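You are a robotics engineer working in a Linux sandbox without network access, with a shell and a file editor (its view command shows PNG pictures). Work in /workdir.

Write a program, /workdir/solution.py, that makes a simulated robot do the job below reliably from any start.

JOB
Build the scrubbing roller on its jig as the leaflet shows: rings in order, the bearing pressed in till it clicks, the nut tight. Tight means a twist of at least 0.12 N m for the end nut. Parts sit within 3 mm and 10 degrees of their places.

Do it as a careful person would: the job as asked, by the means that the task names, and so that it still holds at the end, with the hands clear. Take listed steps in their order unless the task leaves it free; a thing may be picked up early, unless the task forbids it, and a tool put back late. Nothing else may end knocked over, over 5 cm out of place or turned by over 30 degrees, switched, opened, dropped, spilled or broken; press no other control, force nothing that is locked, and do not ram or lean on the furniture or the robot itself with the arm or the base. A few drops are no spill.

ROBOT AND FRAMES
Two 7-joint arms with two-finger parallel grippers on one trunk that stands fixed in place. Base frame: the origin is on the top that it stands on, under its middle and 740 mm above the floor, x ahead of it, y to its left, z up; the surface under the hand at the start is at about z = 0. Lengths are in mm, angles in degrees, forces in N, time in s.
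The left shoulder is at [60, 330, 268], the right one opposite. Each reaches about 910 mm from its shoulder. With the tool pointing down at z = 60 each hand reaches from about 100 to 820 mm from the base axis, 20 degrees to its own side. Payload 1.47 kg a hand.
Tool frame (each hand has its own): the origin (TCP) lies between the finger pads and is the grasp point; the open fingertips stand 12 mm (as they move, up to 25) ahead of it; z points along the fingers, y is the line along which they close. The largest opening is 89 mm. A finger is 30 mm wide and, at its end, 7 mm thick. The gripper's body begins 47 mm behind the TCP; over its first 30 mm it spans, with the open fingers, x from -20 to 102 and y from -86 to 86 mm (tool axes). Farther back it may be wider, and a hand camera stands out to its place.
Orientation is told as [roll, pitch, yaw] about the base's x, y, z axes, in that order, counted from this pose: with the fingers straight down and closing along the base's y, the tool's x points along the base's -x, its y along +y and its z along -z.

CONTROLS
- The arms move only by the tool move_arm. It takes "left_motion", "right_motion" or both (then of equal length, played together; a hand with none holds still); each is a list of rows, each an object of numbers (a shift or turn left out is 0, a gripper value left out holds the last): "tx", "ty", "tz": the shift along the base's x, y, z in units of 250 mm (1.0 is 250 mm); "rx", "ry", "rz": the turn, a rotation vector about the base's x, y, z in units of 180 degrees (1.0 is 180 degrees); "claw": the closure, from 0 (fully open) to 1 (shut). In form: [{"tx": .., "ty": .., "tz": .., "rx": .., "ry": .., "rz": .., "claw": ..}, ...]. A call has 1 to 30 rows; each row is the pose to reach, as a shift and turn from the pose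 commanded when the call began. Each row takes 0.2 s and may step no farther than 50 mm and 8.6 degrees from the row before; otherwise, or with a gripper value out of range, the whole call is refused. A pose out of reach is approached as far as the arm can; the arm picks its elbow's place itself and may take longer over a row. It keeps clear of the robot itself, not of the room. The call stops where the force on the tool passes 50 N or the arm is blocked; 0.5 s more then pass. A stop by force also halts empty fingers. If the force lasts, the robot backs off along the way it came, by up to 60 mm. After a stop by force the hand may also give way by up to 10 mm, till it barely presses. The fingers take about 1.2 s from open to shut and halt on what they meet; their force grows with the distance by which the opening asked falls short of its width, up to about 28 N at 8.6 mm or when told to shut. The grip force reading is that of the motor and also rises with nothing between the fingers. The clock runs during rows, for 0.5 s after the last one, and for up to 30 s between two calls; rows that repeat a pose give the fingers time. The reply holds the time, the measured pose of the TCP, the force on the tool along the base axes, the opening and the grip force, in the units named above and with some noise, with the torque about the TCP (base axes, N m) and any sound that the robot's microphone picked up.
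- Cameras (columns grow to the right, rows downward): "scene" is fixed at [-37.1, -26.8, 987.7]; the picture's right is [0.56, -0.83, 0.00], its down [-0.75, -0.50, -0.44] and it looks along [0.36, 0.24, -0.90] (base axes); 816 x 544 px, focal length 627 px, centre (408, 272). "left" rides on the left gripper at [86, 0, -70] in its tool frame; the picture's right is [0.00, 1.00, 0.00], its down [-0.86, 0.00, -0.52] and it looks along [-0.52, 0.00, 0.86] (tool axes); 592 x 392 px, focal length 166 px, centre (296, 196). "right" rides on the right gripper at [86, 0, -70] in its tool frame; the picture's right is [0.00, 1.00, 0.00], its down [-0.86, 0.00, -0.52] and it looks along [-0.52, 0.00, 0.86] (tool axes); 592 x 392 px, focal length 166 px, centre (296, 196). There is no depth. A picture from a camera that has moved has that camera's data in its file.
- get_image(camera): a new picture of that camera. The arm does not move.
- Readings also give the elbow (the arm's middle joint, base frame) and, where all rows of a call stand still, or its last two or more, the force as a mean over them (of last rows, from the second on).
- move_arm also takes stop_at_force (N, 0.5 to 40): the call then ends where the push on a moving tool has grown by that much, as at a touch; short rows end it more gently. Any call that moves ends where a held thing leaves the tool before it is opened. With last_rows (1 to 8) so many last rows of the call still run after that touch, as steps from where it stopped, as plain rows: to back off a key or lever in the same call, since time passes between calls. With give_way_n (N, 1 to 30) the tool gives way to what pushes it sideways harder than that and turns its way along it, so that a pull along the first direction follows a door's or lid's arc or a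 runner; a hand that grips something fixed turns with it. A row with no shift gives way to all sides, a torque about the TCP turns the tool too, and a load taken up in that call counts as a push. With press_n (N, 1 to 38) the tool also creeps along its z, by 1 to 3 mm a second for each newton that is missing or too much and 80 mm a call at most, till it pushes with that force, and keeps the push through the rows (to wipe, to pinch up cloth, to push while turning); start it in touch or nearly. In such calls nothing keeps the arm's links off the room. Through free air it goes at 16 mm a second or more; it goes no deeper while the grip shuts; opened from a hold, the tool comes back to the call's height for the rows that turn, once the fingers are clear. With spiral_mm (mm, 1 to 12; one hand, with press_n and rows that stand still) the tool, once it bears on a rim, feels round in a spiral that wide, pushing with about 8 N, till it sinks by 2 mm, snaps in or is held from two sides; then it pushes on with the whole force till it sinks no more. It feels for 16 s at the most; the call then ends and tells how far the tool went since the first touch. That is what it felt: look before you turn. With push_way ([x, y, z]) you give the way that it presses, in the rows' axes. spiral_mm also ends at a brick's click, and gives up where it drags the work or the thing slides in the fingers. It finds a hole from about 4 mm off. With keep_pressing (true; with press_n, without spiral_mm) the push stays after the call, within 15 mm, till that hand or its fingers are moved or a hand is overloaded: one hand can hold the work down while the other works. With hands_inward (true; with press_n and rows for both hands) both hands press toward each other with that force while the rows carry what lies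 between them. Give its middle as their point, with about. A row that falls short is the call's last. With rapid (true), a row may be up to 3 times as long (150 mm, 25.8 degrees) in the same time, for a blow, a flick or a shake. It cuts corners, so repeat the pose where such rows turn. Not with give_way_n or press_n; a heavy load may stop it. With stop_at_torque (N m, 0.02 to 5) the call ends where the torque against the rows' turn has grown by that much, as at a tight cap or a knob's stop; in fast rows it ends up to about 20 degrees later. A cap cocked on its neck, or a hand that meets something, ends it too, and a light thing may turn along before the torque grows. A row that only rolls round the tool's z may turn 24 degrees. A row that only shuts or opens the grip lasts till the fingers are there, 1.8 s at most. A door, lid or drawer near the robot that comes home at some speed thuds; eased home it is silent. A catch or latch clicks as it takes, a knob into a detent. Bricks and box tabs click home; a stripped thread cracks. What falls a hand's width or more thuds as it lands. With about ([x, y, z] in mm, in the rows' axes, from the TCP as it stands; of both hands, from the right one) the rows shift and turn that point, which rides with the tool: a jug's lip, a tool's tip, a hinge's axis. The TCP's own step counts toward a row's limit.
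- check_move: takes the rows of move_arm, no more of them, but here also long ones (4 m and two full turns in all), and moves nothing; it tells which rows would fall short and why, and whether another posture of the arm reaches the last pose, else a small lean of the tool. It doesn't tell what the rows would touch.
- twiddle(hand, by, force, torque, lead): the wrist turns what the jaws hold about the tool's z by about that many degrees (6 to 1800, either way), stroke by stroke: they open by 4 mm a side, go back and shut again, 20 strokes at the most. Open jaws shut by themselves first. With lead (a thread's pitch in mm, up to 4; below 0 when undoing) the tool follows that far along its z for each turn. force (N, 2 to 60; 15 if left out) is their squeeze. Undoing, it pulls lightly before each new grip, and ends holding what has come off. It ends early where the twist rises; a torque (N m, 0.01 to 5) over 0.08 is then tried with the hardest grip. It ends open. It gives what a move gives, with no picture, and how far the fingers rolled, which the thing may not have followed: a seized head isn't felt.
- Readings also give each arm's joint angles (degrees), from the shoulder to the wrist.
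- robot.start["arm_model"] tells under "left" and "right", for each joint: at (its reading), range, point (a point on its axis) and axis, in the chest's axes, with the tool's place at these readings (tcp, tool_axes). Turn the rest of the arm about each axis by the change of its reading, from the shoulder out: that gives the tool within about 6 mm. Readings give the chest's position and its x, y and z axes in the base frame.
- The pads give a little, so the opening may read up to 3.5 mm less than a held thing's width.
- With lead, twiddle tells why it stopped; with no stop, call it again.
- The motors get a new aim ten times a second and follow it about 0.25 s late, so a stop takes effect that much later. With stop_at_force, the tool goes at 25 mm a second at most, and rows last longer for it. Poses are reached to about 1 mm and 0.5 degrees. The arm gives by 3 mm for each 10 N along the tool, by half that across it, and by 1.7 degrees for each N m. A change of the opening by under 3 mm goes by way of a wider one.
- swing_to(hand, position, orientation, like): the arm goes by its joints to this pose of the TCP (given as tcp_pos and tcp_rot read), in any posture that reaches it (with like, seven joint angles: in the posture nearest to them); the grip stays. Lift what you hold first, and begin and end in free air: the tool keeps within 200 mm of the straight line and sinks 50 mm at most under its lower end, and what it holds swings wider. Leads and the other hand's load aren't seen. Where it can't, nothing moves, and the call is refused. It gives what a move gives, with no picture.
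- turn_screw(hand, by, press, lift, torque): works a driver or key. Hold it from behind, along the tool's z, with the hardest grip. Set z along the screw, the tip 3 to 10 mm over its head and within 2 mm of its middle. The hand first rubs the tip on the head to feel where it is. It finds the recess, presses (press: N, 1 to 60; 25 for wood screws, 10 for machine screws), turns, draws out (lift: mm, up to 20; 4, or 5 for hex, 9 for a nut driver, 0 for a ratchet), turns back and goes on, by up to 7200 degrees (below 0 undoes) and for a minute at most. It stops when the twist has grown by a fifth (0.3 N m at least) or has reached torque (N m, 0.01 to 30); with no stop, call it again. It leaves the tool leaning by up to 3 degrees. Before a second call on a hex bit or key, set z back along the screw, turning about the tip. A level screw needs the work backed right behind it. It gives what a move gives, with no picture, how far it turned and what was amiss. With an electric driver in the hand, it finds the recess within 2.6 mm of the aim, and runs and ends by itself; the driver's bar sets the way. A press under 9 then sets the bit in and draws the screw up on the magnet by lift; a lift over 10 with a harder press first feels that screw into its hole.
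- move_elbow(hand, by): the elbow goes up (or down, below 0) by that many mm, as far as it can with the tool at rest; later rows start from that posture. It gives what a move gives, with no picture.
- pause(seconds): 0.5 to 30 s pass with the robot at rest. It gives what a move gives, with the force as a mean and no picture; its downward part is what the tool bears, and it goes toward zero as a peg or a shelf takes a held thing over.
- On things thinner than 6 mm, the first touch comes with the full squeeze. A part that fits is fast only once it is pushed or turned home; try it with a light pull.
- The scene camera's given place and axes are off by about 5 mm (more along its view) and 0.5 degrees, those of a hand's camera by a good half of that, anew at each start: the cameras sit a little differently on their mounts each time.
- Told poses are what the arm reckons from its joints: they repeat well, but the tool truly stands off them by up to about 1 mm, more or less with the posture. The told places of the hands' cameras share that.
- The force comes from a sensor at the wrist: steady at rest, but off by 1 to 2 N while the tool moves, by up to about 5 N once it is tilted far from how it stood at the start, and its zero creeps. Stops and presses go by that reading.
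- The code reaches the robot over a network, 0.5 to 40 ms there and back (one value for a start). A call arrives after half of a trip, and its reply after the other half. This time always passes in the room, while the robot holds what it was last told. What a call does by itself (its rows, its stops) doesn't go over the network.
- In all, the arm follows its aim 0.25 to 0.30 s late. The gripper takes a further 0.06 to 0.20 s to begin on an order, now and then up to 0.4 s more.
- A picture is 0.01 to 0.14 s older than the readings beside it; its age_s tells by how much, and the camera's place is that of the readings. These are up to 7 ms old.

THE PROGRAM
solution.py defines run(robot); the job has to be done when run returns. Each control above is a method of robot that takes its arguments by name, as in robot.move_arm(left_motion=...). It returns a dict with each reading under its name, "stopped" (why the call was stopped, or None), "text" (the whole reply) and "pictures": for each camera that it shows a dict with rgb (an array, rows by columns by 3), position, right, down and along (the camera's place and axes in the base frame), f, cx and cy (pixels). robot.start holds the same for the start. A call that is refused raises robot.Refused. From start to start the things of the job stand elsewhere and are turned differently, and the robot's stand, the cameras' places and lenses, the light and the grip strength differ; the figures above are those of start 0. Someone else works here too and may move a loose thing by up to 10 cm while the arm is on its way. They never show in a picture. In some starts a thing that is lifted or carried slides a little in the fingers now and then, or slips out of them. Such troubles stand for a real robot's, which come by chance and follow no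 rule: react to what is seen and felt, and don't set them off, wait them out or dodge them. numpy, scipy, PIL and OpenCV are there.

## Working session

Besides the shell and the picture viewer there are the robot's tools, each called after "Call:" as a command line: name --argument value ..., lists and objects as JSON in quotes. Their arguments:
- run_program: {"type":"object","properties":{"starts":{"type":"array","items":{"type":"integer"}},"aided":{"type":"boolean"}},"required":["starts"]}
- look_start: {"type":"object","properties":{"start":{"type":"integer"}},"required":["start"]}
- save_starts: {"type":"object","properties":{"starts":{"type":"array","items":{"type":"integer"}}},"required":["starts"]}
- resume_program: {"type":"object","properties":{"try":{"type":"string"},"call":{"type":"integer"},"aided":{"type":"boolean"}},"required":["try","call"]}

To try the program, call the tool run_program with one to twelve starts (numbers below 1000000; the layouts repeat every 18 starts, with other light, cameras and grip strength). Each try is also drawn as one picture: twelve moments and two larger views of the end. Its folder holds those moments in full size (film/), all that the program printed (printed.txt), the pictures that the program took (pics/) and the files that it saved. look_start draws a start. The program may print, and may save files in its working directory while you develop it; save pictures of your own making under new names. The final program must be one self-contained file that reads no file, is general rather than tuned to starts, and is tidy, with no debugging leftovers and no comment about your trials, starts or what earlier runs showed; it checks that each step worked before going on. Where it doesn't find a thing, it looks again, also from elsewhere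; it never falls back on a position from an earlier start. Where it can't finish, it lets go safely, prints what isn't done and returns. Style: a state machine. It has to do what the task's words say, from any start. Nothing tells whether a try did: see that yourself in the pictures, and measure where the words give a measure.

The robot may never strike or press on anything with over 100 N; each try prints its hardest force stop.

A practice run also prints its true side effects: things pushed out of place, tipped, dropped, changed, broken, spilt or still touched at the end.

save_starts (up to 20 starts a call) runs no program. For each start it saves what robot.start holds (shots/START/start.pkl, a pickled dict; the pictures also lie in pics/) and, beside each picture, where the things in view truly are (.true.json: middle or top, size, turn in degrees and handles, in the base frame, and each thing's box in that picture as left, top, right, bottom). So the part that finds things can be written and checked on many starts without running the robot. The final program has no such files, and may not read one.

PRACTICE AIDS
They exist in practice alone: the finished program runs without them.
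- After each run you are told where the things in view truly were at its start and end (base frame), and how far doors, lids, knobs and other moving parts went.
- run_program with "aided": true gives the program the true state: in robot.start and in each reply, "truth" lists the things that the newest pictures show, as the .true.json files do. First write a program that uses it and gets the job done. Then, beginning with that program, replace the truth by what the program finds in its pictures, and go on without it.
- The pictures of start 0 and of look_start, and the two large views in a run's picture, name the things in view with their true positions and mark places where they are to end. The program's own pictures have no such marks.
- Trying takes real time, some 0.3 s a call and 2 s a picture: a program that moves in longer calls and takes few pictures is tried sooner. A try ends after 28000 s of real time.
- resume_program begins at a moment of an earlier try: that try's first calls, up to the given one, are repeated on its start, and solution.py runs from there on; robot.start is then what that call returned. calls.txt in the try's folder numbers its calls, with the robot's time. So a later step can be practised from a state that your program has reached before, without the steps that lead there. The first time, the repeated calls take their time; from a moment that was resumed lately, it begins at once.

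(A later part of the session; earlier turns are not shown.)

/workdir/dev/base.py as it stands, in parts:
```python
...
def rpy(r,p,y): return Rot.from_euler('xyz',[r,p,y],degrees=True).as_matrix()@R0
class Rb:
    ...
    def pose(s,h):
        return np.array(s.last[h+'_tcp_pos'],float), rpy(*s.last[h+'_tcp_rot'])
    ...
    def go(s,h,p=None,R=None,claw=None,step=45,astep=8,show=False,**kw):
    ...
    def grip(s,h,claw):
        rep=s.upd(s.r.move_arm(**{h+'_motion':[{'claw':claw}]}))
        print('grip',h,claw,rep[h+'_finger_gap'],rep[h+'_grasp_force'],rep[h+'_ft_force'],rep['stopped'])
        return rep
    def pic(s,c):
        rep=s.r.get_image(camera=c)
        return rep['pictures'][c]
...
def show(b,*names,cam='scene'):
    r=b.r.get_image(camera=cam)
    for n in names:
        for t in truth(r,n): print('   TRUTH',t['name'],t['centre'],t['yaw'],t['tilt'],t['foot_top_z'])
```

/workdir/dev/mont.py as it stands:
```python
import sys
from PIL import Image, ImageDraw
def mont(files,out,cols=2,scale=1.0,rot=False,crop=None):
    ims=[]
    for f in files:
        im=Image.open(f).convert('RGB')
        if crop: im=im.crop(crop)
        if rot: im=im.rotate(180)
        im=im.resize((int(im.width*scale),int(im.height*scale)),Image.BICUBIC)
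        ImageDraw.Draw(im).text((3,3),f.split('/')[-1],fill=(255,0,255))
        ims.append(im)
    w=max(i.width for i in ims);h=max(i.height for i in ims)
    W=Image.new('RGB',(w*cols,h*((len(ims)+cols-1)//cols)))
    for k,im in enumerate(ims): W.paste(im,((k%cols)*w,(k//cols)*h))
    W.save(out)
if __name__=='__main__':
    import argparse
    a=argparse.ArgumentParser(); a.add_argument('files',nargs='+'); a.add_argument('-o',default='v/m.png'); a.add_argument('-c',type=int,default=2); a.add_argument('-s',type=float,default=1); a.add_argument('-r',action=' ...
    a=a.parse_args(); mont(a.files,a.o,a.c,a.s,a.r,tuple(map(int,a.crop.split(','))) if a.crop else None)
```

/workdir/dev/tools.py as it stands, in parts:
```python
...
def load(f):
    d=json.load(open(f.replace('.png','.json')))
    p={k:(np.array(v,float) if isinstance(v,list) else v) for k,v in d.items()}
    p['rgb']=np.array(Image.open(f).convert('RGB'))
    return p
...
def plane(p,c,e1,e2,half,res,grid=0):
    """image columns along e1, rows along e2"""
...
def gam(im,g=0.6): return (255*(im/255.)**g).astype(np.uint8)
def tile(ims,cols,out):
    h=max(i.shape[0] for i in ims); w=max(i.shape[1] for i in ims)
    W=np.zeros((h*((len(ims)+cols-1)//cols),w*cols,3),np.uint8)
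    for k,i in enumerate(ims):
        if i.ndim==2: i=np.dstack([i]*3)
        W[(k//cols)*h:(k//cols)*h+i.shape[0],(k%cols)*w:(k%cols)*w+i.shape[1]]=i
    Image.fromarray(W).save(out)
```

View /workdir/v/a.png

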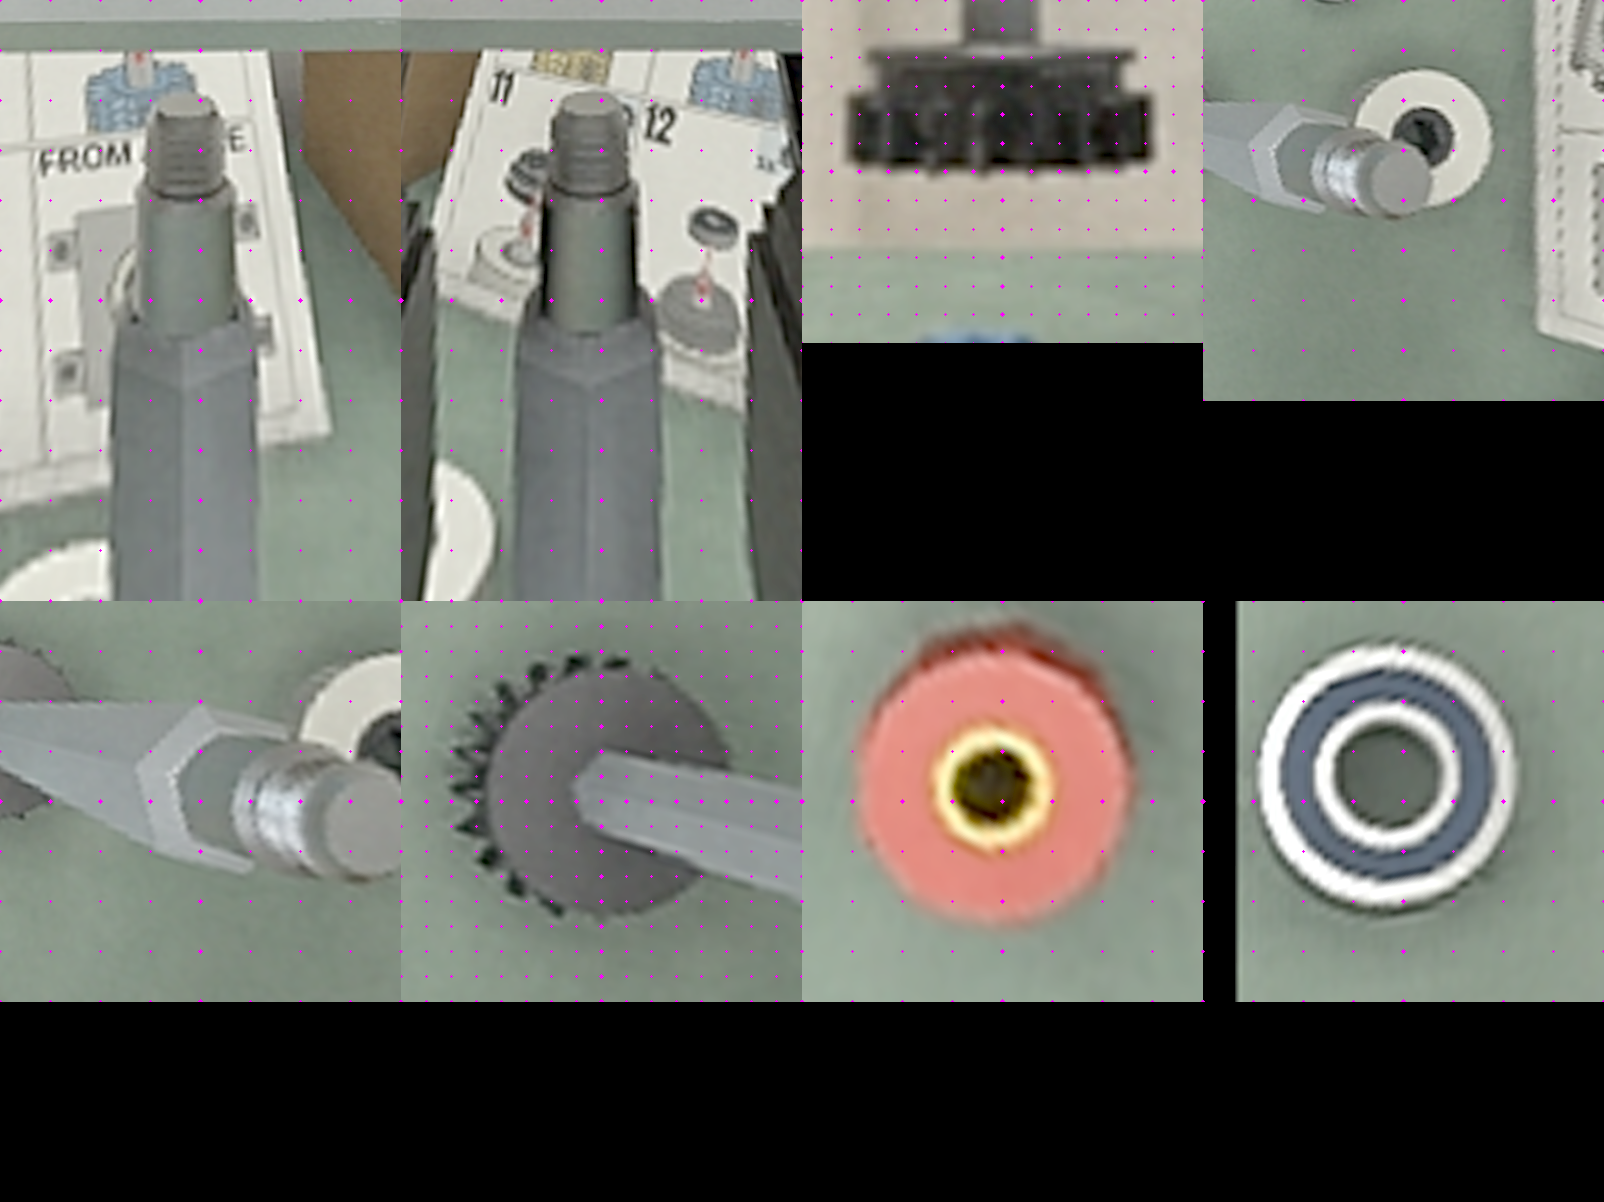

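Call:
resume_program --try "runs/003_start0" --call 31 --aided true

```text
start 0: the program ran to its end; ended at 71 s after 45 calls; force stops 0; side effects: none; picture: runs/004_start0/film.png
truly, at the start (base frame, mm): roller core middle [395.0, 89.0, 94.0], turned 165.0 degrees; climbing ring middle [457.0, 328.0, 8.0], turned -172.0 degrees; blue brush ring middle [197.0, 98.0, 9.0], turned -151.0 degrees; yellow brush ring middle [142.0, 234.0, 9.0], turned 89.0 degrees; blue brush ring middle [235.0, 248.0, 9.0], turned -62.0 degrees; blue brush ring middle [363.0, -171.0, 9.0], turned -142.0 degrees; yellow brush ring middle [361.0, -38.0, 9.0], turned 122.0 degrees; blue brush ring middle [185.0, 404.0, 9.0], turned 37.0 degrees; climbing ring middle [509.0, 82.0, 8.0], turned -73.0 degrees; end disc middle [321.0, 484.0, 8.0], turned 115.0 degrees; roller bearing middle [477.0, 154.0, 4.0], turned -13.0 degrees; end nut middle [305.0, 41.0, 8.0], turned 30.0 degrees; carton of backwash hose middle [655.0, 650.0, 40.0], turned -92.0 degrees; roller leaflet middle [662.0, 206.0, 133.0], turned -89.0 degrees; carton of skimmer baskets middle [655.0, -200.0, 70.0], turned -94.0 degrees
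truly, at the end (base frame, mm): roller core middle [350.0, 200.0, 108.0], turned -150.0 degrees; climbing ring middle [457.0, 328.0, 8.0], turned -172.0 degrees; blue brush ring middle [197.0, 98.0, 9.0], turned -151.0 degrees; yellow brush ring middle [142.0, 234.0, 9.0], turned 89.0 degrees; blue brush ring middle [235.0, 248.0, 9.0], turned -62.0 degrees; blue brush ring middle [350.0, 200.0, 59.0], turned -150.0 degrees; yellow brush ring middle [361.0, -38.0, 9.0], turned 122.0 degrees; blue brush ring middle [185.0, 404.0, 9.0], turned 37.0 degrees; climbing ring middle [350.0, 200.0, 42.0], turned -90.0 degrees; end disc middle [321.0, 484.0, 8.0], turned 115.0 degrees; roller bearing middle [477.0, 154.0, 4.0], turned -13.0 degrees; end nut middle [305.0, 41.0, 8.0], turned 30.0 degrees; roller leaflet middle [662.0, 206.0, 133.0], turned -89.0 degrees; carton of backwash hose middle [655.0, 650.0, 40.0], turned -92.0 degrees
tcp_pos: [349.9, 550.1, 329.5]
left_tcp_rot: [-0.2, -0.1, -89.8]
left_ft_force: [0.6, -0.4, 0.2]
left_wrist_torque: [0.06, 0.1, 0.0]
left_finger_gap: 88.8
left_grasp_force: 0.1
left_joint angles: [-26.0, -22.4, -9.0, 122.0, -3.5, 80.5, 56.5]
left_elbow: [-1.1, 309.0, 559.0]
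right_tcp_pos: [349.1, 200.1, 170.1]
right_tcp_rot: [0.0, -0.1, -30.0]
right_ft_force: [0.1, 0.4, 0.2]
right_wrist_torque: [-0.02, -0.01, 0.01]
right_finger_gap: 56.0
right_grasp_force: 16.8
right_joint angles: [56.4, 28.8, 6.3, 87.8, -3.5, 63.6, -86.5]
right_elbow: [158.9, -171.0, 500.2]
right joints allow a turn about the tool's z of: [280.0, -100.0]
chest position: [0.1, -0.1, 268.0]
chest axes: [[1.0, 0.0, 0.0], [0.0, 1.0, 0.0], [0.0, 0.0, 1.0]]
go right [350. 200. 170.] -> [349.1, 200.1, 170.1] [0.0, -0.1, -30.0] F [0.1, 0.4, 0.2] gap 56.0 None t 68.6 3.4s
   TRUTH blue brush ring [197.0, 98.0, 9.0] -151.0 0 [0.0, 18.0]
   TRUTH blue brush ring [235.0, 248.0, 9.0] -62.0 0 [0.0, 18.0]
   TRUTH blue brush ring [350.0, 200.0, 156.0] -150.0 0 [147.0, 165.0]
   TRUTH roller core [350.0, 200.0, 108.0] -150.0 0 [14.0, 202.0]
grip right 0.1 80.4 0.1 [-0.2, 0.0, 0.3] None
time_s: 69.9
left_tcp_pos: [349.9, 550.1, 329.5]
left_tcp_rot: [-0.2, -0.1, -89.8]
left_ft_force: [0.5, -0.3, 0.2]
left_mean force: [0.63, -0.36, 0.3]
left_wrist_torque: [0.05, 0.07, 0.01]
left_finger_gap: 88.8
left_grasp_force: 0.1
left_joint angles: [-26.0, -22.4, -9.0, 122.0, -3.5, 80.5, 56.5]
left_elbow: [-1.1, 309.0, 559.0]
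right_tcp_pos: [349.1, 200.0, 169.9]
right_tcp_rot: [0.0, -0.1, -30.0]
right_ft_force: [-0.2, 0.0, 0.3]
right_mean force: [-0.21, 0.11, 0.32]
right_wrist_torque: [0.0, -0.04, 0.0]
right_finger_gap: 80.4
right_grasp_force: 0.1
right_joint angles: [56.4, 28.8, 6.3, 87.8, -3.5, 63.5, -86.5]
right_elbow: [158.9, -171.0, 500.2]
right joints allow a turn about the tool's z of: [280.0, -100.0]
chest position: [0.1, -0.1, 268.0]
chest axes: [[1.0, 0.0, 0.0], [0.0, 1.0, 0.0], [0.0, 0.0, 1.0]]
heard: thud
   TRUTH blue brush ring [197.0, 98.0, 9.0] -151.0 0 [0.0, 18.0]
   TRUTH blue brush ring [235.0, 248.0, 9.0] -62.0 0 [0.0, 18.0]
   TRUTH blue brush ring [350.0, 200.0, 59.0] -150.0 0 [50.0, 68.0]
go right [350. 200. 260.] -> [350.8, 199.6, 259.7] [-0.2, 0.1, -30.0] F [-0.2, 0.1, -0.4] gap 80.4 None t 71.1 0.6s
   TRUTH blue brush ring [197.0, 98.0, 9.0] -151.0 0 [0.0, 18.0]
   TRUTH blue brush ring [235.0, 248.0, 9.0] -62.0 0 [0.0, 18.0]
   TRUTH blue brush ring [350.0, 200.0, 59.0] -150.0 0 [50.0, 68.0]
```

```bash
cd /workdir; cat > dev/e4.py <<'E'
def ring(b,h,name,x,y,yaw,gy,py,zrel=159):
    R=rpy(0,0,gy)
    b.go(h,[x,y,260],R,claw=0)
    b.go(h,[x,y,60],R); b.pic(h)
    b.go(h,[x,y,23],R); 
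    b.grip(h,0.45)
    b.go(h,[x,y,260],R); 
    R=rpy(0,0,py)
    b.go(h,[350,200,260],R); b.pic(h)
    b.go(h,[350,200,230],R); 
    rep=b.go(h,[350,200,zrel],R,step=3,stop_at_force=5)
    print([l for l in b.grip(h,0.1)['text'].split('\n') if 'heard' in l])
    b.go(h,[350,200,260],R); show(b,name,cam=h)
def run(robot):
    b=Rb(robot)
    h='right'
    ring(b,h,'yellow brush ring',361,-38,122,2,-30)
    ring(b,h,'blue brush ring',197,98,-151,29,30)
    ring(b,h,'blue brush ring',235,248,-62,118,90)
    ring(b,h,'yellow brush ring',142,234,89,89,90,zrel=165)
    b.go(h,[350,-150,300],rpy(0,0,0))
    h='left'
    b.go(h,[350,450,300],rpy(0,0,-90))
    ring(b,h,'blue brush ring',185,404,37,-143,-90,zrel=175)
    ring(b,h,'climbing ring',457,328,-172,-52,-30,zrel=185)
    R=rpy(0,0,-65)
    b.go(h,[321,484,260],R,claw=0)
    b.go(h,[321,484,60],R); b.pic(h)
    b.go(h,[321,484,25],R); 
    b.grip(h,0.6); show(b,'end disc',cam=h)
    b.go(h,[321,484,300],R); show(b,'end disc',cam=h)
E
cat dev/base.py dev/e4.py > solution.py; tail -3 runs/004_start0/calls.txt
```

```text
74 69.9 s get_image
75 71.1 s move_arm
76 71.1 s get_image
```

Call:
resume_program --try "runs/004_start0" --call 75 --aided true

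```text
start 0: the program ran to its end; ended at 190 s after 88 calls; force stops 0; side effects: roller disc is still touched; picture: runs/005_start0/film.png
truly, at the start (base frame, mm): roller core middle [395.0, 89.0, 94.0], turned 165.0 degrees; climbing ring middle [457.0, 328.0, 8.0], turned -172.0 degrees; blue brush ring middle [197.0, 98.0, 9.0], turned -151.0 degrees; yellow brush ring middle [142.0, 234.0, 9.0], turned 89.0 degrees; blue brush ring middle [235.0, 248.0, 9.0], turned -62.0 degrees; blue brush ring middle [363.0, -171.0, 9.0], turned -142.0 degrees; yellow brush ring middle [361.0, -38.0, 9.0], turned 122.0 degrees; blue brush ring middle [185.0, 404.0, 9.0], turned 37.0 degrees; climbing ring middle [509.0, 82.0, 8.0], turned -73.0 degrees; end disc middle [321.0, 484.0, 8.0], turned 115.0 degrees; roller bearing middle [477.0, 154.0, 4.0], turned -13.0 degrees; end nut middle [305.0, 41.0, 8.0], turned 30.0 degrees; carton of backwash hose middle [655.0, 650.0, 40.0], turned -92.0 degrees; roller leaflet middle [662.0, 206.0, 133.0], turned -89.0 degrees; carton of skimmer baskets middle [655.0, -200.0, 70.0], turned -94.0 degrees
truly, at the end (base frame, mm): roller core middle [350.0, 200.0, 108.0], turned -150.0 degrees; climbing ring middle [350.0, 200.0, 112.0], turned -151.0 degrees; blue brush ring middle [350.0, 200.0, 95.0], turned -151.0 degrees; yellow brush ring middle [142.0, 234.0, 9.0], turned 89.0 degrees; blue brush ring middle [235.0, 248.0, 9.0], turned -62.0 degrees; blue brush ring middle [350.0, 200.0, 59.0], turned -150.0 degrees; yellow brush ring middle [350.0, 200.0, 77.0], turned 90.0 degrees; blue brush ring middle [185.0, 404.0, 9.0], turned 37.0 degrees; climbing ring middle [350.0, 200.0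, 42.0], turned -90.0 degrees; end disc middle [320.0, 484.0, 283.0], turned 115.0 degrees; roller bearing middle [477.0, 154.0, 4.0], turned -13.0 degrees; end nut middle [305.0, 41.0, 8.0], turned 30.0 degrees; carton of skimmer baskets middle [655.0, -200.0, 70.0], turned -94.0 degrees
259.4] [-0.2, 0.0, -90.1] F [0.8, -0.7, 0.5] gap 48.8 None t 157.9 0.9s
go left [350. 200. 230.] -> [349.8, 200.9, 230.5] [-0.1, -0.1, -90.1] F [0.9, -0.7, 0.2] gap 48.8 None t 158.7 0.3s
go left [350. 200. 175.] -> [350.1, 199.2, 174.7] [0.4, 0.1, -89.6] F [1.0, -0.4, 0.8] gap 48.8 None t 163.0 1.7s
grip left 0.1 80.0 0.0 [0.9, -0.5, 0.3] None
[]
go left [350. 200. 260.] -> [349.9, 200.2, 260.6] [0.1, -0.2, -90.1] F [0.8, -0.3, 0.5] gap 80.0 None t 165.3 0.6s
   TRUTH blue brush ring [350.0, 200.0, 95.0] -150.0 0 [86.0, 104.0]
   TRUTH blue brush ring [235.0, 248.0, 9.0] -62.0 0 [0.0, 18.0]
   TRUTH blue brush ring [350.0, 200.0, 59.0] -150.0 0 [50.0, 68.0]
   TRUTH blue brush ring [185.0, 404.0, 9.0] 37.0 0 [0.0, 18.0]
go left [457. 328. 260.] -> [457.1, 328.6, 259.3] [-0.1, 0.2, -52.1] F [0.6, -0.6, 0.3] gap 88.8 None t 167.1 0.8s
go left [457. 328.  60.] -> [456.4, 328.0, 60.9] [0.0, 0.0, -52.2] F [0.8, -0.6, 0.6] gap 88.8 None t 168.7 0.9s
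go left [457. 328.  23.] -> [458.0, 328.3, 22.3] [0.0, -0.1, -51.7] F [0.9, -0.5, 0.8] gap 88.8 None t 169.5 0.4s
grip left 0.45 57.2 21.9 [0.8, -0.5, 0.9] None
go left [457. 328. 260.] -> [457.2, 327.7, 260.3] [-0.2, -0.3, -52.2] F [1.2, -0.7, -0.3] gap 57.2 None t 173.2 1.2s
go left [350. 200. 260.] -> [349.9, 200.2, 259.8] [0.0, 0.3, -30.0] F [0.8, -0.4, 0.4] gap 57.2 None t 174.7 1.0s
go left [350. 200. 230.] -> [350.6, 199.6, 230.3] [0.0, 0.1, -30.0] F [0.7, -0.6, 0.2] gap 57.2 None t 175.4 0.5s
go left [350. 200. 185.] -> [349.6, 199.8, 185.3] [0.0, 0.1, -30.0] F [1.1, -0.3, 0.7] gap 57.2 None t 179.2 3.7s
grip left 0.1 80.0 0.2 [0.9, -0.6, 0.6] None
[]
go left [350. 200. 260.] -> [350.2, 200.3, 259.9] [0.2, -0.5, -30.0] F [1.0, -0.6, 0.8] gap 80.0 None t 181.3 0.4s
   TRUTH climbing ring [350.0, 200.0, 112.0] -151.0 0 [104.0, 120.0]
   TRUTH climbing ring [350.0, 200.0, 42.0] -90.0 0 [34.0, 50.0]
go left [321. 484. 260.] -> [320.9, 484.1, 259.7] [-0.3, 0.1, -64.9] F [0.9, -1.1, 0.6] gap 88.8 None t 183.4 0.9s
go left [321. 484.  60.] -> [320.8, 484.3, 59.9] [-0.2, 0.1, -64.9] F [0.5, -0.6, 0.2] gap 88.8 None t 185.0 0.7s
go left [321. 484.  25.] -> [321.2, 484.0, 24.9] [0.1, 0.0, -65.0] F [0.6, -0.2, 0.7] gap 88.8 None t 185.9 0.4s
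grip left 0.6 43.2 21.3 [0.8, -0.6, 0.9] None
   TRUTH end disc [321.0, 484.0, 8.0] 115.0 0 [0.0, 16.0]
go left [321. 484. 300.] -> [320.7, 483.9, 300.2] [0.0, -0.1, -65.0] F [0.5, -0.4, 0.4] gap 43.2 None t 189.7 1.7s
   TRUTH end disc [320.0, 484.0, 283.0] 115.0 0 [275.0, 291.0]
```

```bash
cd /workdir; grep -E "^(go|grip|\[)" runs/005_start0/printed.txt | cut -c1-220 | head -62
```

```text
go right [361. -38. 260.] -> [360.5, -37.6, 260.1] [0.5, 0.3, 1.9] F [-0.1, 0.1, -0.1] gap 88.8 None t 72.9 0.8s
go right [361. -38.  60.] -> [360.9, -38.5, 60.4] [-0.4, 0.2, 1.9] F [-0.7, -0.3, -0.4] gap 88.8 None t 74.4 0.6s
go right [361. -38.  23.] -> [361.8, -37.3, 23.0] [0.0, -0.3, 1.9] F [-0.5, -0.1, 0.0] gap 88.8 None t 75.2 0.4s
grip right 0.45 56.0 16.3 [-0.7, 0.1, 0.1] None
go right [361. -38. 260.] -> [360.3, -38.3, 259.8] [0.0, -0.2, 2.4] F [-0.2, -0.1, -0.1] gap 56.0 None t 79.4 1.1s
go right [350. 200. 260.] -> [350.6, 200.6, 260.1] [-0.1, 0.0, -30.1] F [-0.2, 0.1, -0.2] gap 56.0 None t 81.1 1.0s
go right [350. 200. 230.] -> [350.1, 199.9, 231.0] [0.1, 0.1, -30.0] F [-0.1, 0.1, 0.1] gap 56.0 None t 81.9 0.5s
go right [350. 200. 159.] -> [350.3, 199.9, 158.2] [0.1, 0.2, -30.0] F [-0.1, -0.3, 0.3] gap 56.0 None t 87.5 4.2s
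grip right 0.1 80.4 0.0 [-0.4, 0.0, 0.2] None
[]
go right [350. 200. 260.] -> [349.0, 200.3, 260.4] [-0.1, 0.0, -30.0] F [-0.3, 0.0, 0.1] gap 80.4 None t 90.2 0.6s
go right [197.  98. 260.] -> [198.1, 97.3, 259.3] [0.2, -0.2, 29.0] F [0.1, -0.1, -0.1] gap 88.8 None t 92.3 1.0s
go right [197.  98.  60.] -> [197.0, 98.2, 60.5] [-0.1, 0.3, 28.9] F [0.1, -0.2, 0.2] gap 88.8 None t 93.9 0.7s
go right [197.  98.  23.] -> [196.1, 98.5, 22.8] [0.0, 0.2, 28.9] F [-0.1, 0.4, -0.2] gap 88.8 None t 94.7 0.4s
grip right 0.45 56.0 16.7 [0.0, 0.0, 0.1] None
go right [197.  98. 260.] -> [197.3, 97.6, 260.3] [-0.1, 0.0, 28.9] F [-0.2, 0.1, -0.2] gap 56.0 None t 98.4 1.2s
go right [350. 200. 260.] -> [350.7, 200.3, 260.6] [-0.2, 0.0, 29.9] F [-0.1, 0.0, -0.2] gap 56.0 None t 100.7 1.9s
go right [350. 200. 230.] -> [349.1, 199.9, 229.6] [0.3, 0.1, 30.4] F [0.0, 0.0, -0.6] gap 56.0 None t 101.7 0.7s
go right [350. 200. 159.] -> [350.1, 199.5, 159.3] [0.2, 0.1, 29.9] F [-0.2, 0.3, 0.0] gap 56.0 None t 107.0 4.3s
grip right 0.1 80.4 0.1 [-0.1, 0.0, 0.0] None
[]
go right [350. 200. 260.] -> [350.2, 201.0, 259.9] [0.2, 0.2, 29.9] F [-0.3, -0.3, 0.0] gap 80.4 None t 110.5 0.6s
go right [235. 248. 260.] -> [258.6, 237.3, 259.7] [0.1, -0.3, 100.6] F [-0.3, 0.1, -0.1] gap 88.8 None t 113.5 1.4s
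go right [235. 248.  60.] -> [258.1, 237.5, 252.4] [0.0, -0.2, 100.7] F [-0.2, 0.2, 0.1] gap 88.8 None t 114.2 0.7s
go right [235. 248.  23.] -> [258.2, 237.6, 241.4] [0.0, -0.2, 101.2] F [0.2, -0.1, 0.3] gap 88.8 None t 115.0 0.4s
grip right 0.45 48.8 0.0 [0.0, 0.5, 0.2] None
go right [235. 248. 260.] -> [258.3, 237.0, 242.2] [0.2, -0.1, 101.2] F [-0.2, 0.3, 0.0] gap 48.8 None t 117.3 0.3s
go right [350. 200. 260.] -> [349.7, 200.5, 260.2] [0.2, -0.2, 90.1] F [-0.5, 0.5, -0.2] gap 48.8 None t 118.5 0.5s
go right [350. 200. 230.] -> [350.1, 199.6, 229.9] [-0.3, 0.2, 90.1] F [0.0, -0.1, -0.1] gap 48.8 None t 119.3 0.4s
go right [350. 200. 159.] -> [350.2, 200.1, 158.6] [0.0, -0.2, 90.1] F [-0.2, 0.3, 0.0] gap 48.8 None t 124.7 2.2s
grip right 0.1 80.0 0.1 [-0.1, 0.3, -0.2] None
[]
go right [350. 200. 260.] -> [349.6, 200.2, 259.9] [0.3, 0.1, 89.7] F [-0.1, -0.2, 0.0] gap 80.0 None t 127.2 0.5s
go right [142. 234. 260.] -> [216.8, 221.6, 260.5] [0.1, 0.0, 89.4] F [-0.2, -0.1, 0.1] gap 88.8 None t 128.5 0.7s
go right [142. 234.  60.] -> [217.6, 221.6, 260.6] [0.2, 0.0, 89.3] F [-0.2, -0.3, 0.0] gap 88.8 None t 129.3 0.4s
go right [142. 234.  23.] -> [217.6, 221.6, 260.6] [0.1, 0.0, 89.3] F [-0.1, -0.3, 0.2] gap 88.8 None t 130.1 0.5s
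grip right 0.45 48.8 0.0 [-0.2, -0.4, 0.2] None
go right [142. 234. 260.] -> [208.7, 222.7, 260.2] [0.1, 0.0, 89.4] F [-0.3, -0.1, 0.0] gap 48.8 None t 132.6 0.6s
go right [350. 200. 260.] -> [349.9, 200.7, 260.1] [-0.1, -0.1, 90.0] F [-0.1, 0.2, -0.3] gap 48.8 None t 134.9 0.9s
go right [350. 200. 230.] -> [349.7, 199.7, 230.1] [-0.1, 0.1, 89.9] F [0.0, 0.2, -0.1] gap 48.8 None t 135.7 0.4s
go right [350. 200. 165.] -> [349.9, 200.4, 164.8] [-0.1, 0.1, 89.9] F [-0.4, 0.0, 0.1] gap 48.8 None t 140.8 2.0s
grip right 0.1 80.0 0.0 [-0.1, -0.2, -0.1] None
[]
go right [350. 200. 260.] -> [350.1, 200.5, 260.0] [0.3, 0.2, 89.9] F [0.2, 0.0, 0.3] gap 80.0 None t 144.2 0.6s
go right [ 350. -150.  300.] -> [349.8, -150.3, 300.1] [0.2, -0.3, 0.3] F [0.3, -0.1, 0.2] gap 80.0 None t 147.2 1.3s
go left [350. 450. 300.] -> [349.8, 449.3, 300.2] [0.2, 0.3, -90.1] F [0.6, -0.3, 0.8] gap 88.8 None t 148.4 0.6s
go left [185. 404. 260.] -> [185.4, 404.5, 259.5] [-0.1, -0.2, -143.4] F [0.9, -0.5, 0.6] gap 88.8 None t 150.3 1.0s
go left [185. 404.  60.] -> [186.6, 404.2, 91.4] [0.2, -0.2, -143.0] F [0.7, -0.2, 0.8] gap 88.8 None t 152.2 0.9s
go left [185. 404.  23.] -> [186.6, 405.3, 88.8] [0.1, -0.2, -142.9] F [0.7, -0.7, 0.7] gap 88.8 None t 153.0 0.3s
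grip left 0.45 48.8 0.2 [0.6, -0.6, 0.4] None
go left [185. 404. 260.] -> [184.5, 403.4, 260.7] [-0.2, 0.0, -142.9] F [1.1, -0.5, 0.4] gap 48.8 None t 155.9 0.6s
go left [350. 200. 260.] -> [350.7, 200.2, 259.4] [-0.2, 0.0, -90.1] F [0.8, -0.7, 0.5] gap 48.8 None t 157.9 0.9s
go left [350. 200. 230.] -> [349.8, 200.9, 230.5] [-0.1, -0.1, -90.1] F [0.9, -0.7, 0.2] gap 48.8 None t 158.7 0.3s
go left [350. 200. 175.] -> [350.1, 199.2, 174.7] [0.4, 0.1, -89.6] F [1.0, -0.4, 0.8] gap 48.8 None t 163.0 1.7s
grip left 0.1 80.0 0.0 [0.9, -0.5, 0.3] None
[]
go left [350. 200. 260.] -> [349.9, 200.2, 260.6] [0.1, -0.2, -90.1] F [0.8, -0.3, 0.5] gap 80.0 None t 165.3 0.6s
go left [457. 328. 260.] -> [457.1, 328.6, 259.3] [-0.1, 0.2, -52.1] F [0.6, -0.6, 0.3] gap 88.8 None t 167.1 0.8s
go left [457. 328.  60.] -> [456.4, 328.0, 60.9] [0.0, 0.0, -52.2] F [0.8, -0.6, 0.6] gap 88.8 None t 168.7 0.9s
go left [457. 328.  23.] -> [458.0, 328.3, 22.3] [0.0, -0.1, -51.7] F [0.9, -0.5, 0.8] gap 88.8 None t 169.5 0.4s
grip left 0.45 57.2 21.9 [0.8, -0.5, 0.9] None
go left [457. 328. 260.] -> [457.2, 327.7, 260.3] [-0.2, -0.3, -52.2] F [1.2, -0.7, -0.3] gap 57.2 None t 173.2 1.2s
```

```bash
cd /workdir; cat >> dev/base.py <<'E'
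def rows_for(b,h,poses):
    p0,Ra=b.pose(h); rows=[]
    for p,R in poses:
        a=(np.array(p,float)-p0)/250; c=Rot.from_matrix(R@Ra.T).as_rotvec(degrees=True)/180
        rows.append({k:float(v) for k,v in dict(tx=a[0],ty=a[1],tz=a[2],rx=c[0],ry=c[1],rz=c[2]).items()})
    return rows
def check(b,h,poses):
    t=time.time()
    r=b.r.check_move(**{h+'_motion':rows_for(b,h,poses)})
    return r,time.time()-t
E
cat > dev/e5.py <<'E'
def run(robot):
    b=Rb(robot)
    b.go('right',[350,-250,330])
    h='left'
    first=True
    for (x,y) in [(185,404),(142,234),(115,440),(235,248),(76,100)]:
      for yaw in (0,-90,-179):
        R=rpy(0,0,yaw)
        r,dt=check(b,h,[([x+60,y,260],R),([x,y,120],R),([x,y,23],R)])
        if first: print(r); first=False
        print(x,y,yaw,'%.1fs'%dt,r['text'])
E
cat dev/base.py dev/e5.py > solution.py
```

```text
(no output)
```

Call:
run_program --starts '[0]' --aided true

```text
start 0: the program ran to its end; ended at 2 s after 16 calls; force stops 0; side effects: none; picture: runs/006_start0/film.png
truly, at the start (base frame, mm): roller core middle [395.0, 89.0, 94.0], turned 165.0 degrees; climbing ring middle [457.0, 328.0, 8.0], turned -172.0 degrees; blue brush ring middle [197.0, 98.0, 9.0], turned -151.0 degrees; yellow brush ring middle [142.0, 234.0, 9.0], turned 89.0 degrees; blue brush ring middle [235.0, 248.0, 9.0], turned -62.0 degrees; blue brush ring middle [363.0, -171.0, 9.0], turned -142.0 degrees; yellow brush ring middle [361.0, -38.0, 9.0], turned 122.0 degrees; blue brush ring middle [185.0, 404.0, 9.0], turned 37.0 degrees; climbing ring middle [509.0, 82.0, 8.0], turned -73.0 degrees; end disc middle [321.0, 484.0, 8.0], turned 115.0 degrees; roller bearing middle [477.0, 154.0, 4.0],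 turned -13.0 degrees; end nut middle [305.0, 41.0, 8.0], turned 30.0 degrees; carton of backwash hose middle [655.0, 650.0, 40.0], turned -92.0 degrees; roller leaflet middle [662.0, 206.0, 133.0], turned -89.0 degrees; carton of skimmer baskets middle [655.0, -200.0, 70.0], turned -94.0 degrees
truly, at the end (base frame, mm): roller core middle [395.0, 89.0, 94.0], turned 165.0 degrees; climbing ring middle [457.0, 328.0, 8.0], turned -172.0 degrees; blue brush ring middle [197.0, 98.0, 9.0], turned -151.0 degrees; yellow brush ring middle [142.0, 234.0, 9.0], turned 89.0 degrees; blue brush ring middle [235.0, 248.0, 9.0], turned -62.0 degrees; blue brush ring middle [363.0, -171.0, 9.0], turned -142.0 degrees; yellow brush ring middle [361.0, -38.0, 9.0], turned 122.0 degrees; climbing ring middle [509.0, 82.0, 8.0], turned -73.0 degrees; end disc middle [321.0, 484.0, 8.0], turned 115.0 degrees; roller bearing middle [477.0, 154.0, 4.0], turned -13.0 degrees; end nut middle [305.0, 41.0, 8.0], turned 30.0 degrees; carton of backwash hose middle [655.0, 650.0, 40.0], turned -92.0 degrees; carton of skimmer baskets middle [655.0, -200.0, 70.0], turned -94.0 degrees; roller leaflet middle [662.0, 206.0, 133.0], turned -89.0 degrees
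0] degrees about the base axes)
185 404 -90 0.5s left hand would fall short: row 3 (row 3: joint 2, 4 at its end (1 is at the shoulder); short by 69.0 mm and 0.0 degrees; another posture of the arm reaches the last pose)
185 404 -179 0.6s left hand would fall short: row 3 (row 3: joint 2, 4 at its end (1 is at the shoulder); short by 69.0 mm and 0.0 degrees; another posture of the arm reaches the last pose)
142 234 0 0.3s left hand would fall short: row 2, 3 (row 2: the arm would meet the robot's body; short by 143.0 mm and 0.0 degrees; no clear posture reaches the last pose from here; it does with the tool turned by [0.0, 15.0, 0.0] degrees about the base axes)
142 234 -90 0.4s left hand would fall short: row 2, 3 (row 2: joint 4, 7 at its end (1 is at the shoulder); short by 7.0 mm and 0.0 degrees; no clear posture reaches the last pose from here; it does with the tool turned by [11.0, 11.0, 0.0] degrees about the base axes)
142 234 -179 0.7s left hand would fall short: row 3 (row 3: joint 2, 4 at its end (1 is at the shoulder); short by 92.0 mm and 0.0 degrees; no clear posture reaches the last pose from here; it does with the tool turned by [0.0, 15.0, 0.0] degrees about the base axes)
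115 440 0 0.4s left hand would fall short: row 2, 3 (row 2: the arm would meet the robot's body; short by 33.0 mm and 0.0 degrees; no clear posture reaches the last pose from here)
115 440 -90 0.4s left hand would fall short: row 2, 3 (row 2: the arm would meet the robot's body; short by 19.0 mm and 0.0 degrees; no clear posture reaches the last pose from here; it does with the tool turned by [0.0, 15.0, 0.0] degrees about the base axes)
115 440 -179 0.7s left hand would fall short: row 2, 3 (row 2: the arm would meet the robot's body; short by 35.0 mm and 0.0 degrees; no clear posture reaches the last pose from here)
235 248 0 0.6s left hand would fall short: row 3 (row 3: the arm would meet the robot's body; short by 97.0 mm and 0.0 degrees; another posture of the arm reaches the last pose)
235 248 -90 0.4s left hand would fall short: row 3 (row 3: the arm would meet the robot's body; short by 18.0 mm and 0.0 degrees; another posture of the arm reaches the last pose)
235 248 -179 0.8s every row is in reach
76 100 0 0.4s left hand would fall short: row 2, 3 (row 2: joint 2, 7 at its end (1 is at the shoulder); short by 106.0 mm and 0.0 degrees; another posture of the arm reaches the last pose)
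76 100 -90 0.4s every row is in reach
76 100 -179 0.8s every row is in reach
```

```bash
cd /workdir; cat > dev/e6.py <<'E'
def run(robot):
    b=Rb(robot)
    # left holds the disc at (321,484,300) yaw -65
    b.go('left',[400,330,300],rpy(0,0,-90))
    b.go('left',[400,200,400],rpy(0,0,-90))
    b.go('right',[400,-200,330],rpy(0,0,-150))
    b.go('right',[400,-200,330],rpy(0,0,-270))
    b.go('right',[400,-20,420],rpy(0,-55,-270)); b.pic('right')
    b.go('left',[400,200,400],rpy(0,0,-180)); b.pic('right')
    b.go('left',[400,200,400],rpy(0,0,-90))
    b.go('left',[400,100,400],rpy(0,-75,-90)); b.pic('right')
    b.go('right',[400,20,440],rpy(0,-55,-270)); b.pic('right')
    b.go('left',[400,200,400],rpy(0,0,-90))
    b.go('right',[400,-200,330],rpy(0,0,-270))
    b.go('right',[300,-100,330],rpy(0,0,-180))
    b.go('right',[200,0,120],rpy(0,-25,-180)); b.pic('right')
    b.go('right',[300,-100,330],rpy(0,0,-180)); b.pic('right')
E
cat dev/base.py dev/e6.py > solution.py; tail -2 runs/005_start0/calls.txt
```

```text
162 189.7 s move_arm
163 189.7 s get_image
```

Call:
resume_program --try "runs/005_start0" --call 162 --aided true

```text
start 0: the program ran to its end; ended at 226 s after 20 calls; force stops 0; side effects: roller disc is still touched; picture: runs/007_start0/film.png
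truly, at the start (base frame, mm): roller core middle [395.0, 89.0, 94.0], turned 165.0 degrees; climbing ring middle [457.0, 328.0, 8.0], turned -172.0 degrees; blue brush ring middle [197.0, 98.0, 9.0], turned -151.0 degrees; yellow brush ring middle [142.0, 234.0, 9.0], turned 89.0 degrees; blue brush ring middle [235.0, 248.0, 9.0], turned -62.0 degrees; blue brush ring middle [363.0, -171.0, 9.0], turned -142.0 degrees; yellow brush ring middle [361.0, -38.0, 9.0], turned 122.0 degrees; blue brush ring middle [185.0, 404.0, 9.0], turned 37.0 degrees; climbing ring middle [509.0, 82.0, 8.0], turned -73.0 degrees; end disc middle [321.0, 484.0, 8.0], turned 115.0 degrees; roller bearing middle [477.0, 154.0, 4.0], turned -13.0 degrees; end nut middle [305.0, 41.0, 8.0], turned 30.0 degrees; carton of backwash hose middle [655.0, 650.0, 40.0], turned -92.0 degrees; roller leaflet middle [662.0, 206.0, 133.0], turned -89.0 degrees; carton of skimmer baskets middle [655.0, -200.0, 70.0], turned -94.0 degrees
truly, at the end (base frame, mm): roller core middle [350.0, 200.0, 108.0], turned -150.0 degrees; climbing ring middle [350.0, 200.0, 112.0], turned -151.0 degrees; blue brush ring middle [350.0, 200.0, 95.0], turned -151.0 degrees; yellow brush ring middle [142.0, 234.0, 9.0], turned 89.0 degrees; blue brush ring middle [235.0, 248.0, 9.0], turned -62.0 degrees; blue brush ring middle [350.0, 200.0, 59.0], turned -150.0 degrees; yellow brush ring middle [350.0, 200.0, 77.0], turned 90.0 degrees; blue brush ring middle [185.0, 404.0, 9.0], turned 37.0 degrees; climbing ring middle [350.0, 200.0, 42.0], turned -90.0 degrees; end disc middle [399.0, 200.0, 382.0], turned 90.0 degrees; roller bearing middle [477.0, 154.0, 4.0], turned -13.0 degrees; end nut middle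 [305.0, 41.0, 8.0], turned 30.0 degrees; roller leaflet middle [662.0, 206.0, 133.0], turned -89.0 degrees
go left [400. 330. 300.] -> [400.2, 331.8, 300.8] [-0.2, 0.2, -90.2] F [1.1, -0.5, 0.2] gap 43.2 None t 191.9 1.9s
go left [400. 200. 400.] -> [399.6, 198.6, 399.6] [0.2, 0.1, -90.0] F [0.9, -0.6, 0.6] gap 43.2 None t 193.3 1.7s
go right [ 400. -200.  330.] -> [400.0, -200.6, 329.6] [-0.2, -0.1, -150.3] F [-0.3, -0.5, 0.0] gap 80.0 None t 197.7 4.0s
go right [ 400. -200.  330.] -> [400.2, -199.7, 330.0] [0.1, 0.5, 89.8] F [0.0, -0.2, 0.1] gap 80.0 None t 201.2 3.5s
go right [400. -20. 420.] -> [399.3, -20.0, 420.7] [-0.4, -55.1, 90.5] F [0.0, -0.3, 0.0] gap 80.0 None t 203.2 2.3s
go left [400. 200. 400.] -> [400.8, 199.5, 400.1] [0.0, -0.1, -179.7] F [1.0, -0.3, 0.2] gap 43.2 None t 207.0 4.9s
go left [400. 200. 400.] -> [399.6, 200.1, 399.3] [0.1, -0.1, -90.1] F [0.3, -0.6, 0.4] gap 43.2 None t 209.9 4.2s
go left [400. 100. 400.] -> [400.1, 99.9, 400.0] [-0.5, -75.3, -89.6] F [0.2, 0.0, 1.0] gap 43.2 None t 212.5 3.3s
go right [400.  20. 440.] -> [400.5, 20.7, 440.2] [-0.4, -55.1, 90.3] F [-0.1, 0.1, 0.4] gap 80.0 None t 213.3 1.0s
go left [400. 200. 400.] -> [399.7, 200.0, 399.5] [-0.2, 0.0, -89.8] F [0.9, -0.5, 0.2] gap 43.2 None t 216.7 3.6s
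go right [ 400. -200.  330.] -> [400.3, -200.6, 329.5] [0.1, -0.1, 89.7] F [0.2, -0.4, 0.1] gap 80.0 None t 218.7 2.7s
go right [ 300. -100.  330.] -> [299.7, -99.6, 330.0] [-0.1, 0.1, -179.9] F [0.0, 0.1, -0.2] gap 80.0 None t 221.6 4.3s
go right [200.   0. 120.] -> [199.3, 0.0, 120.3] [0.3, -24.9, 179.9] F [0.1, 0.1, 0.3] gap 80.0 None t 223.6 2.3s
go right [ 300. -100.  330.] -> [300.6, -100.1, 329.5] [-0.2, -0.1, 180.0] F [0.1, -0.4, 0.1] gap 80.0 None t 225.5 2.5s
```

```bash
cd /workdir; P=runs/007_start0/pics; ls $P/*.png; python3 dev/mont.py $(ls $P/*_right.png | grep -v 000_ | tail -6) -s 1.4 -c 2 -r -o v/a.png
```

```text
runs/007_start0/pics/200_right.png
runs/007_start0/pics/202_right.png
runs/007_start0/pics/206_right.png
runs/007_start0/pics/208_right.png
runs/007_start0/pics/213_right.png
runs/007_start0/pics/216_right.png
```

View /workdir/v/a.png

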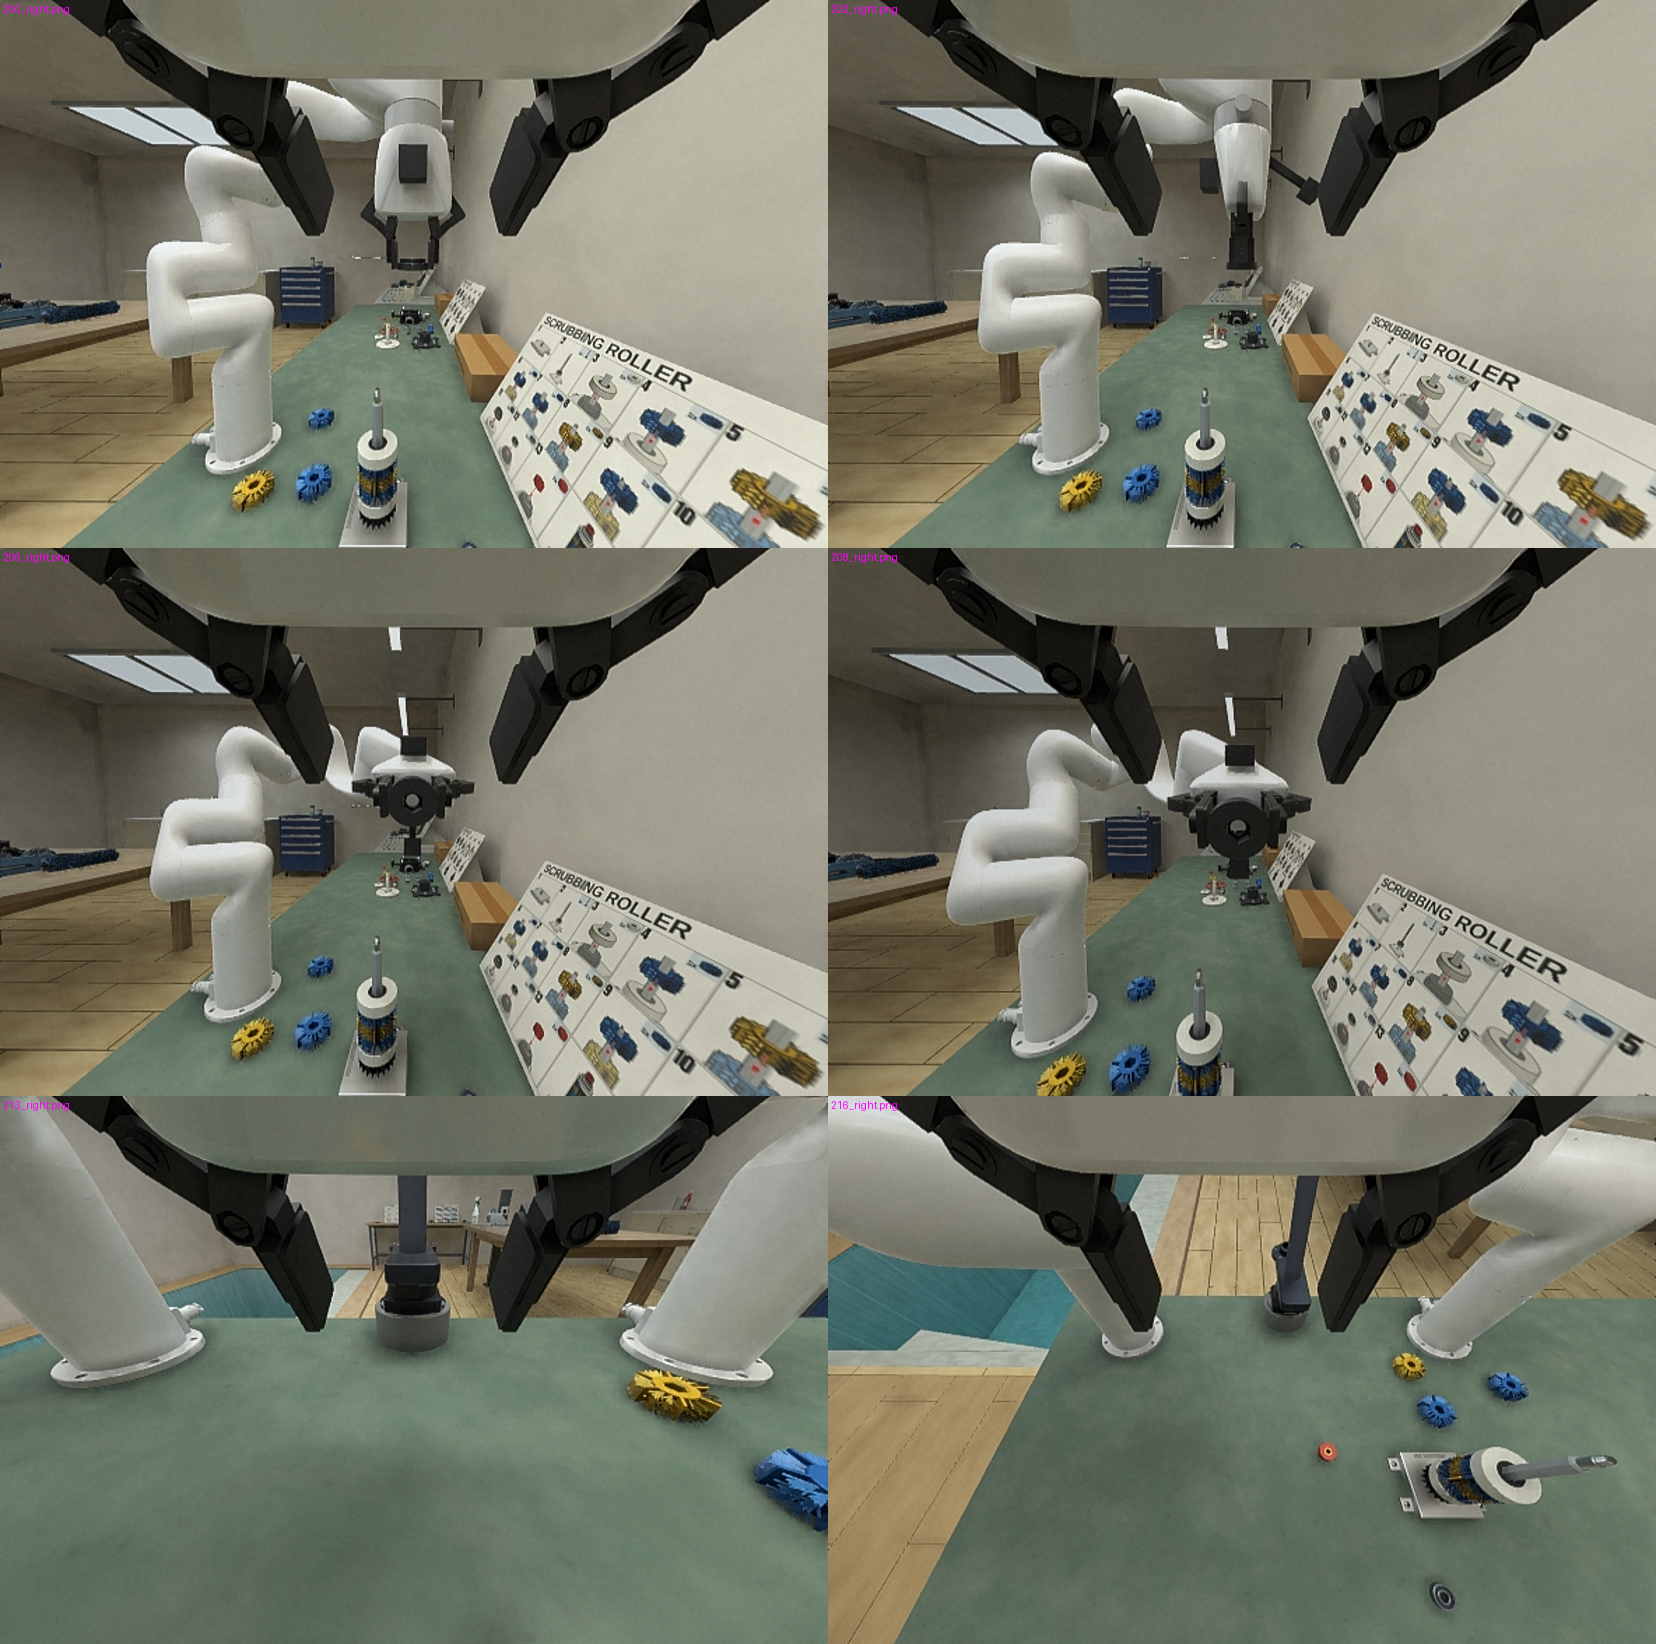

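```bash
cd /workdir; cat > /tmp/a.py <<'E'
import sys; sys.path.insert(0,'dev')
from tools import *
P='runs/007_start0/pics/'
ims=[]
ims.append(gam(plane(load(P+'200_right.png'),[400,200,500],[1,0,0],[0,0,-1],(130,140),0.4,10),0.7))
ims.append(gam(plane(load(P+'202_right.png'),[400,200,500],[1,0,0],[0,0,-1],(130,140),0.4,10),0.7))
s,c=np.sin(np.radians(75)),np.cos(np.radians(75))
ims.append(gam(plane(load(P+'208_right.png'),np.array([400,100,400])+25*np.array([0,-s,-c]),[1,0,0],[0,c,-s],30,0.1,5),0.45))
ims.append(gam(plane(load(P+'213_right.png'),[0,0,100],[0,1,0],[0,0,-1],(130,120),0.4,10),0.7))
ims.append(gam(plane(load(P+'216_right.png'),[0,0,100],[-1,0,0],[0,0,-1],(130,120),0.4,10),0.7))
tile(ims,3,'v/a.png')
E
python3 /tmp/a.py
```

```text
(no output)
```

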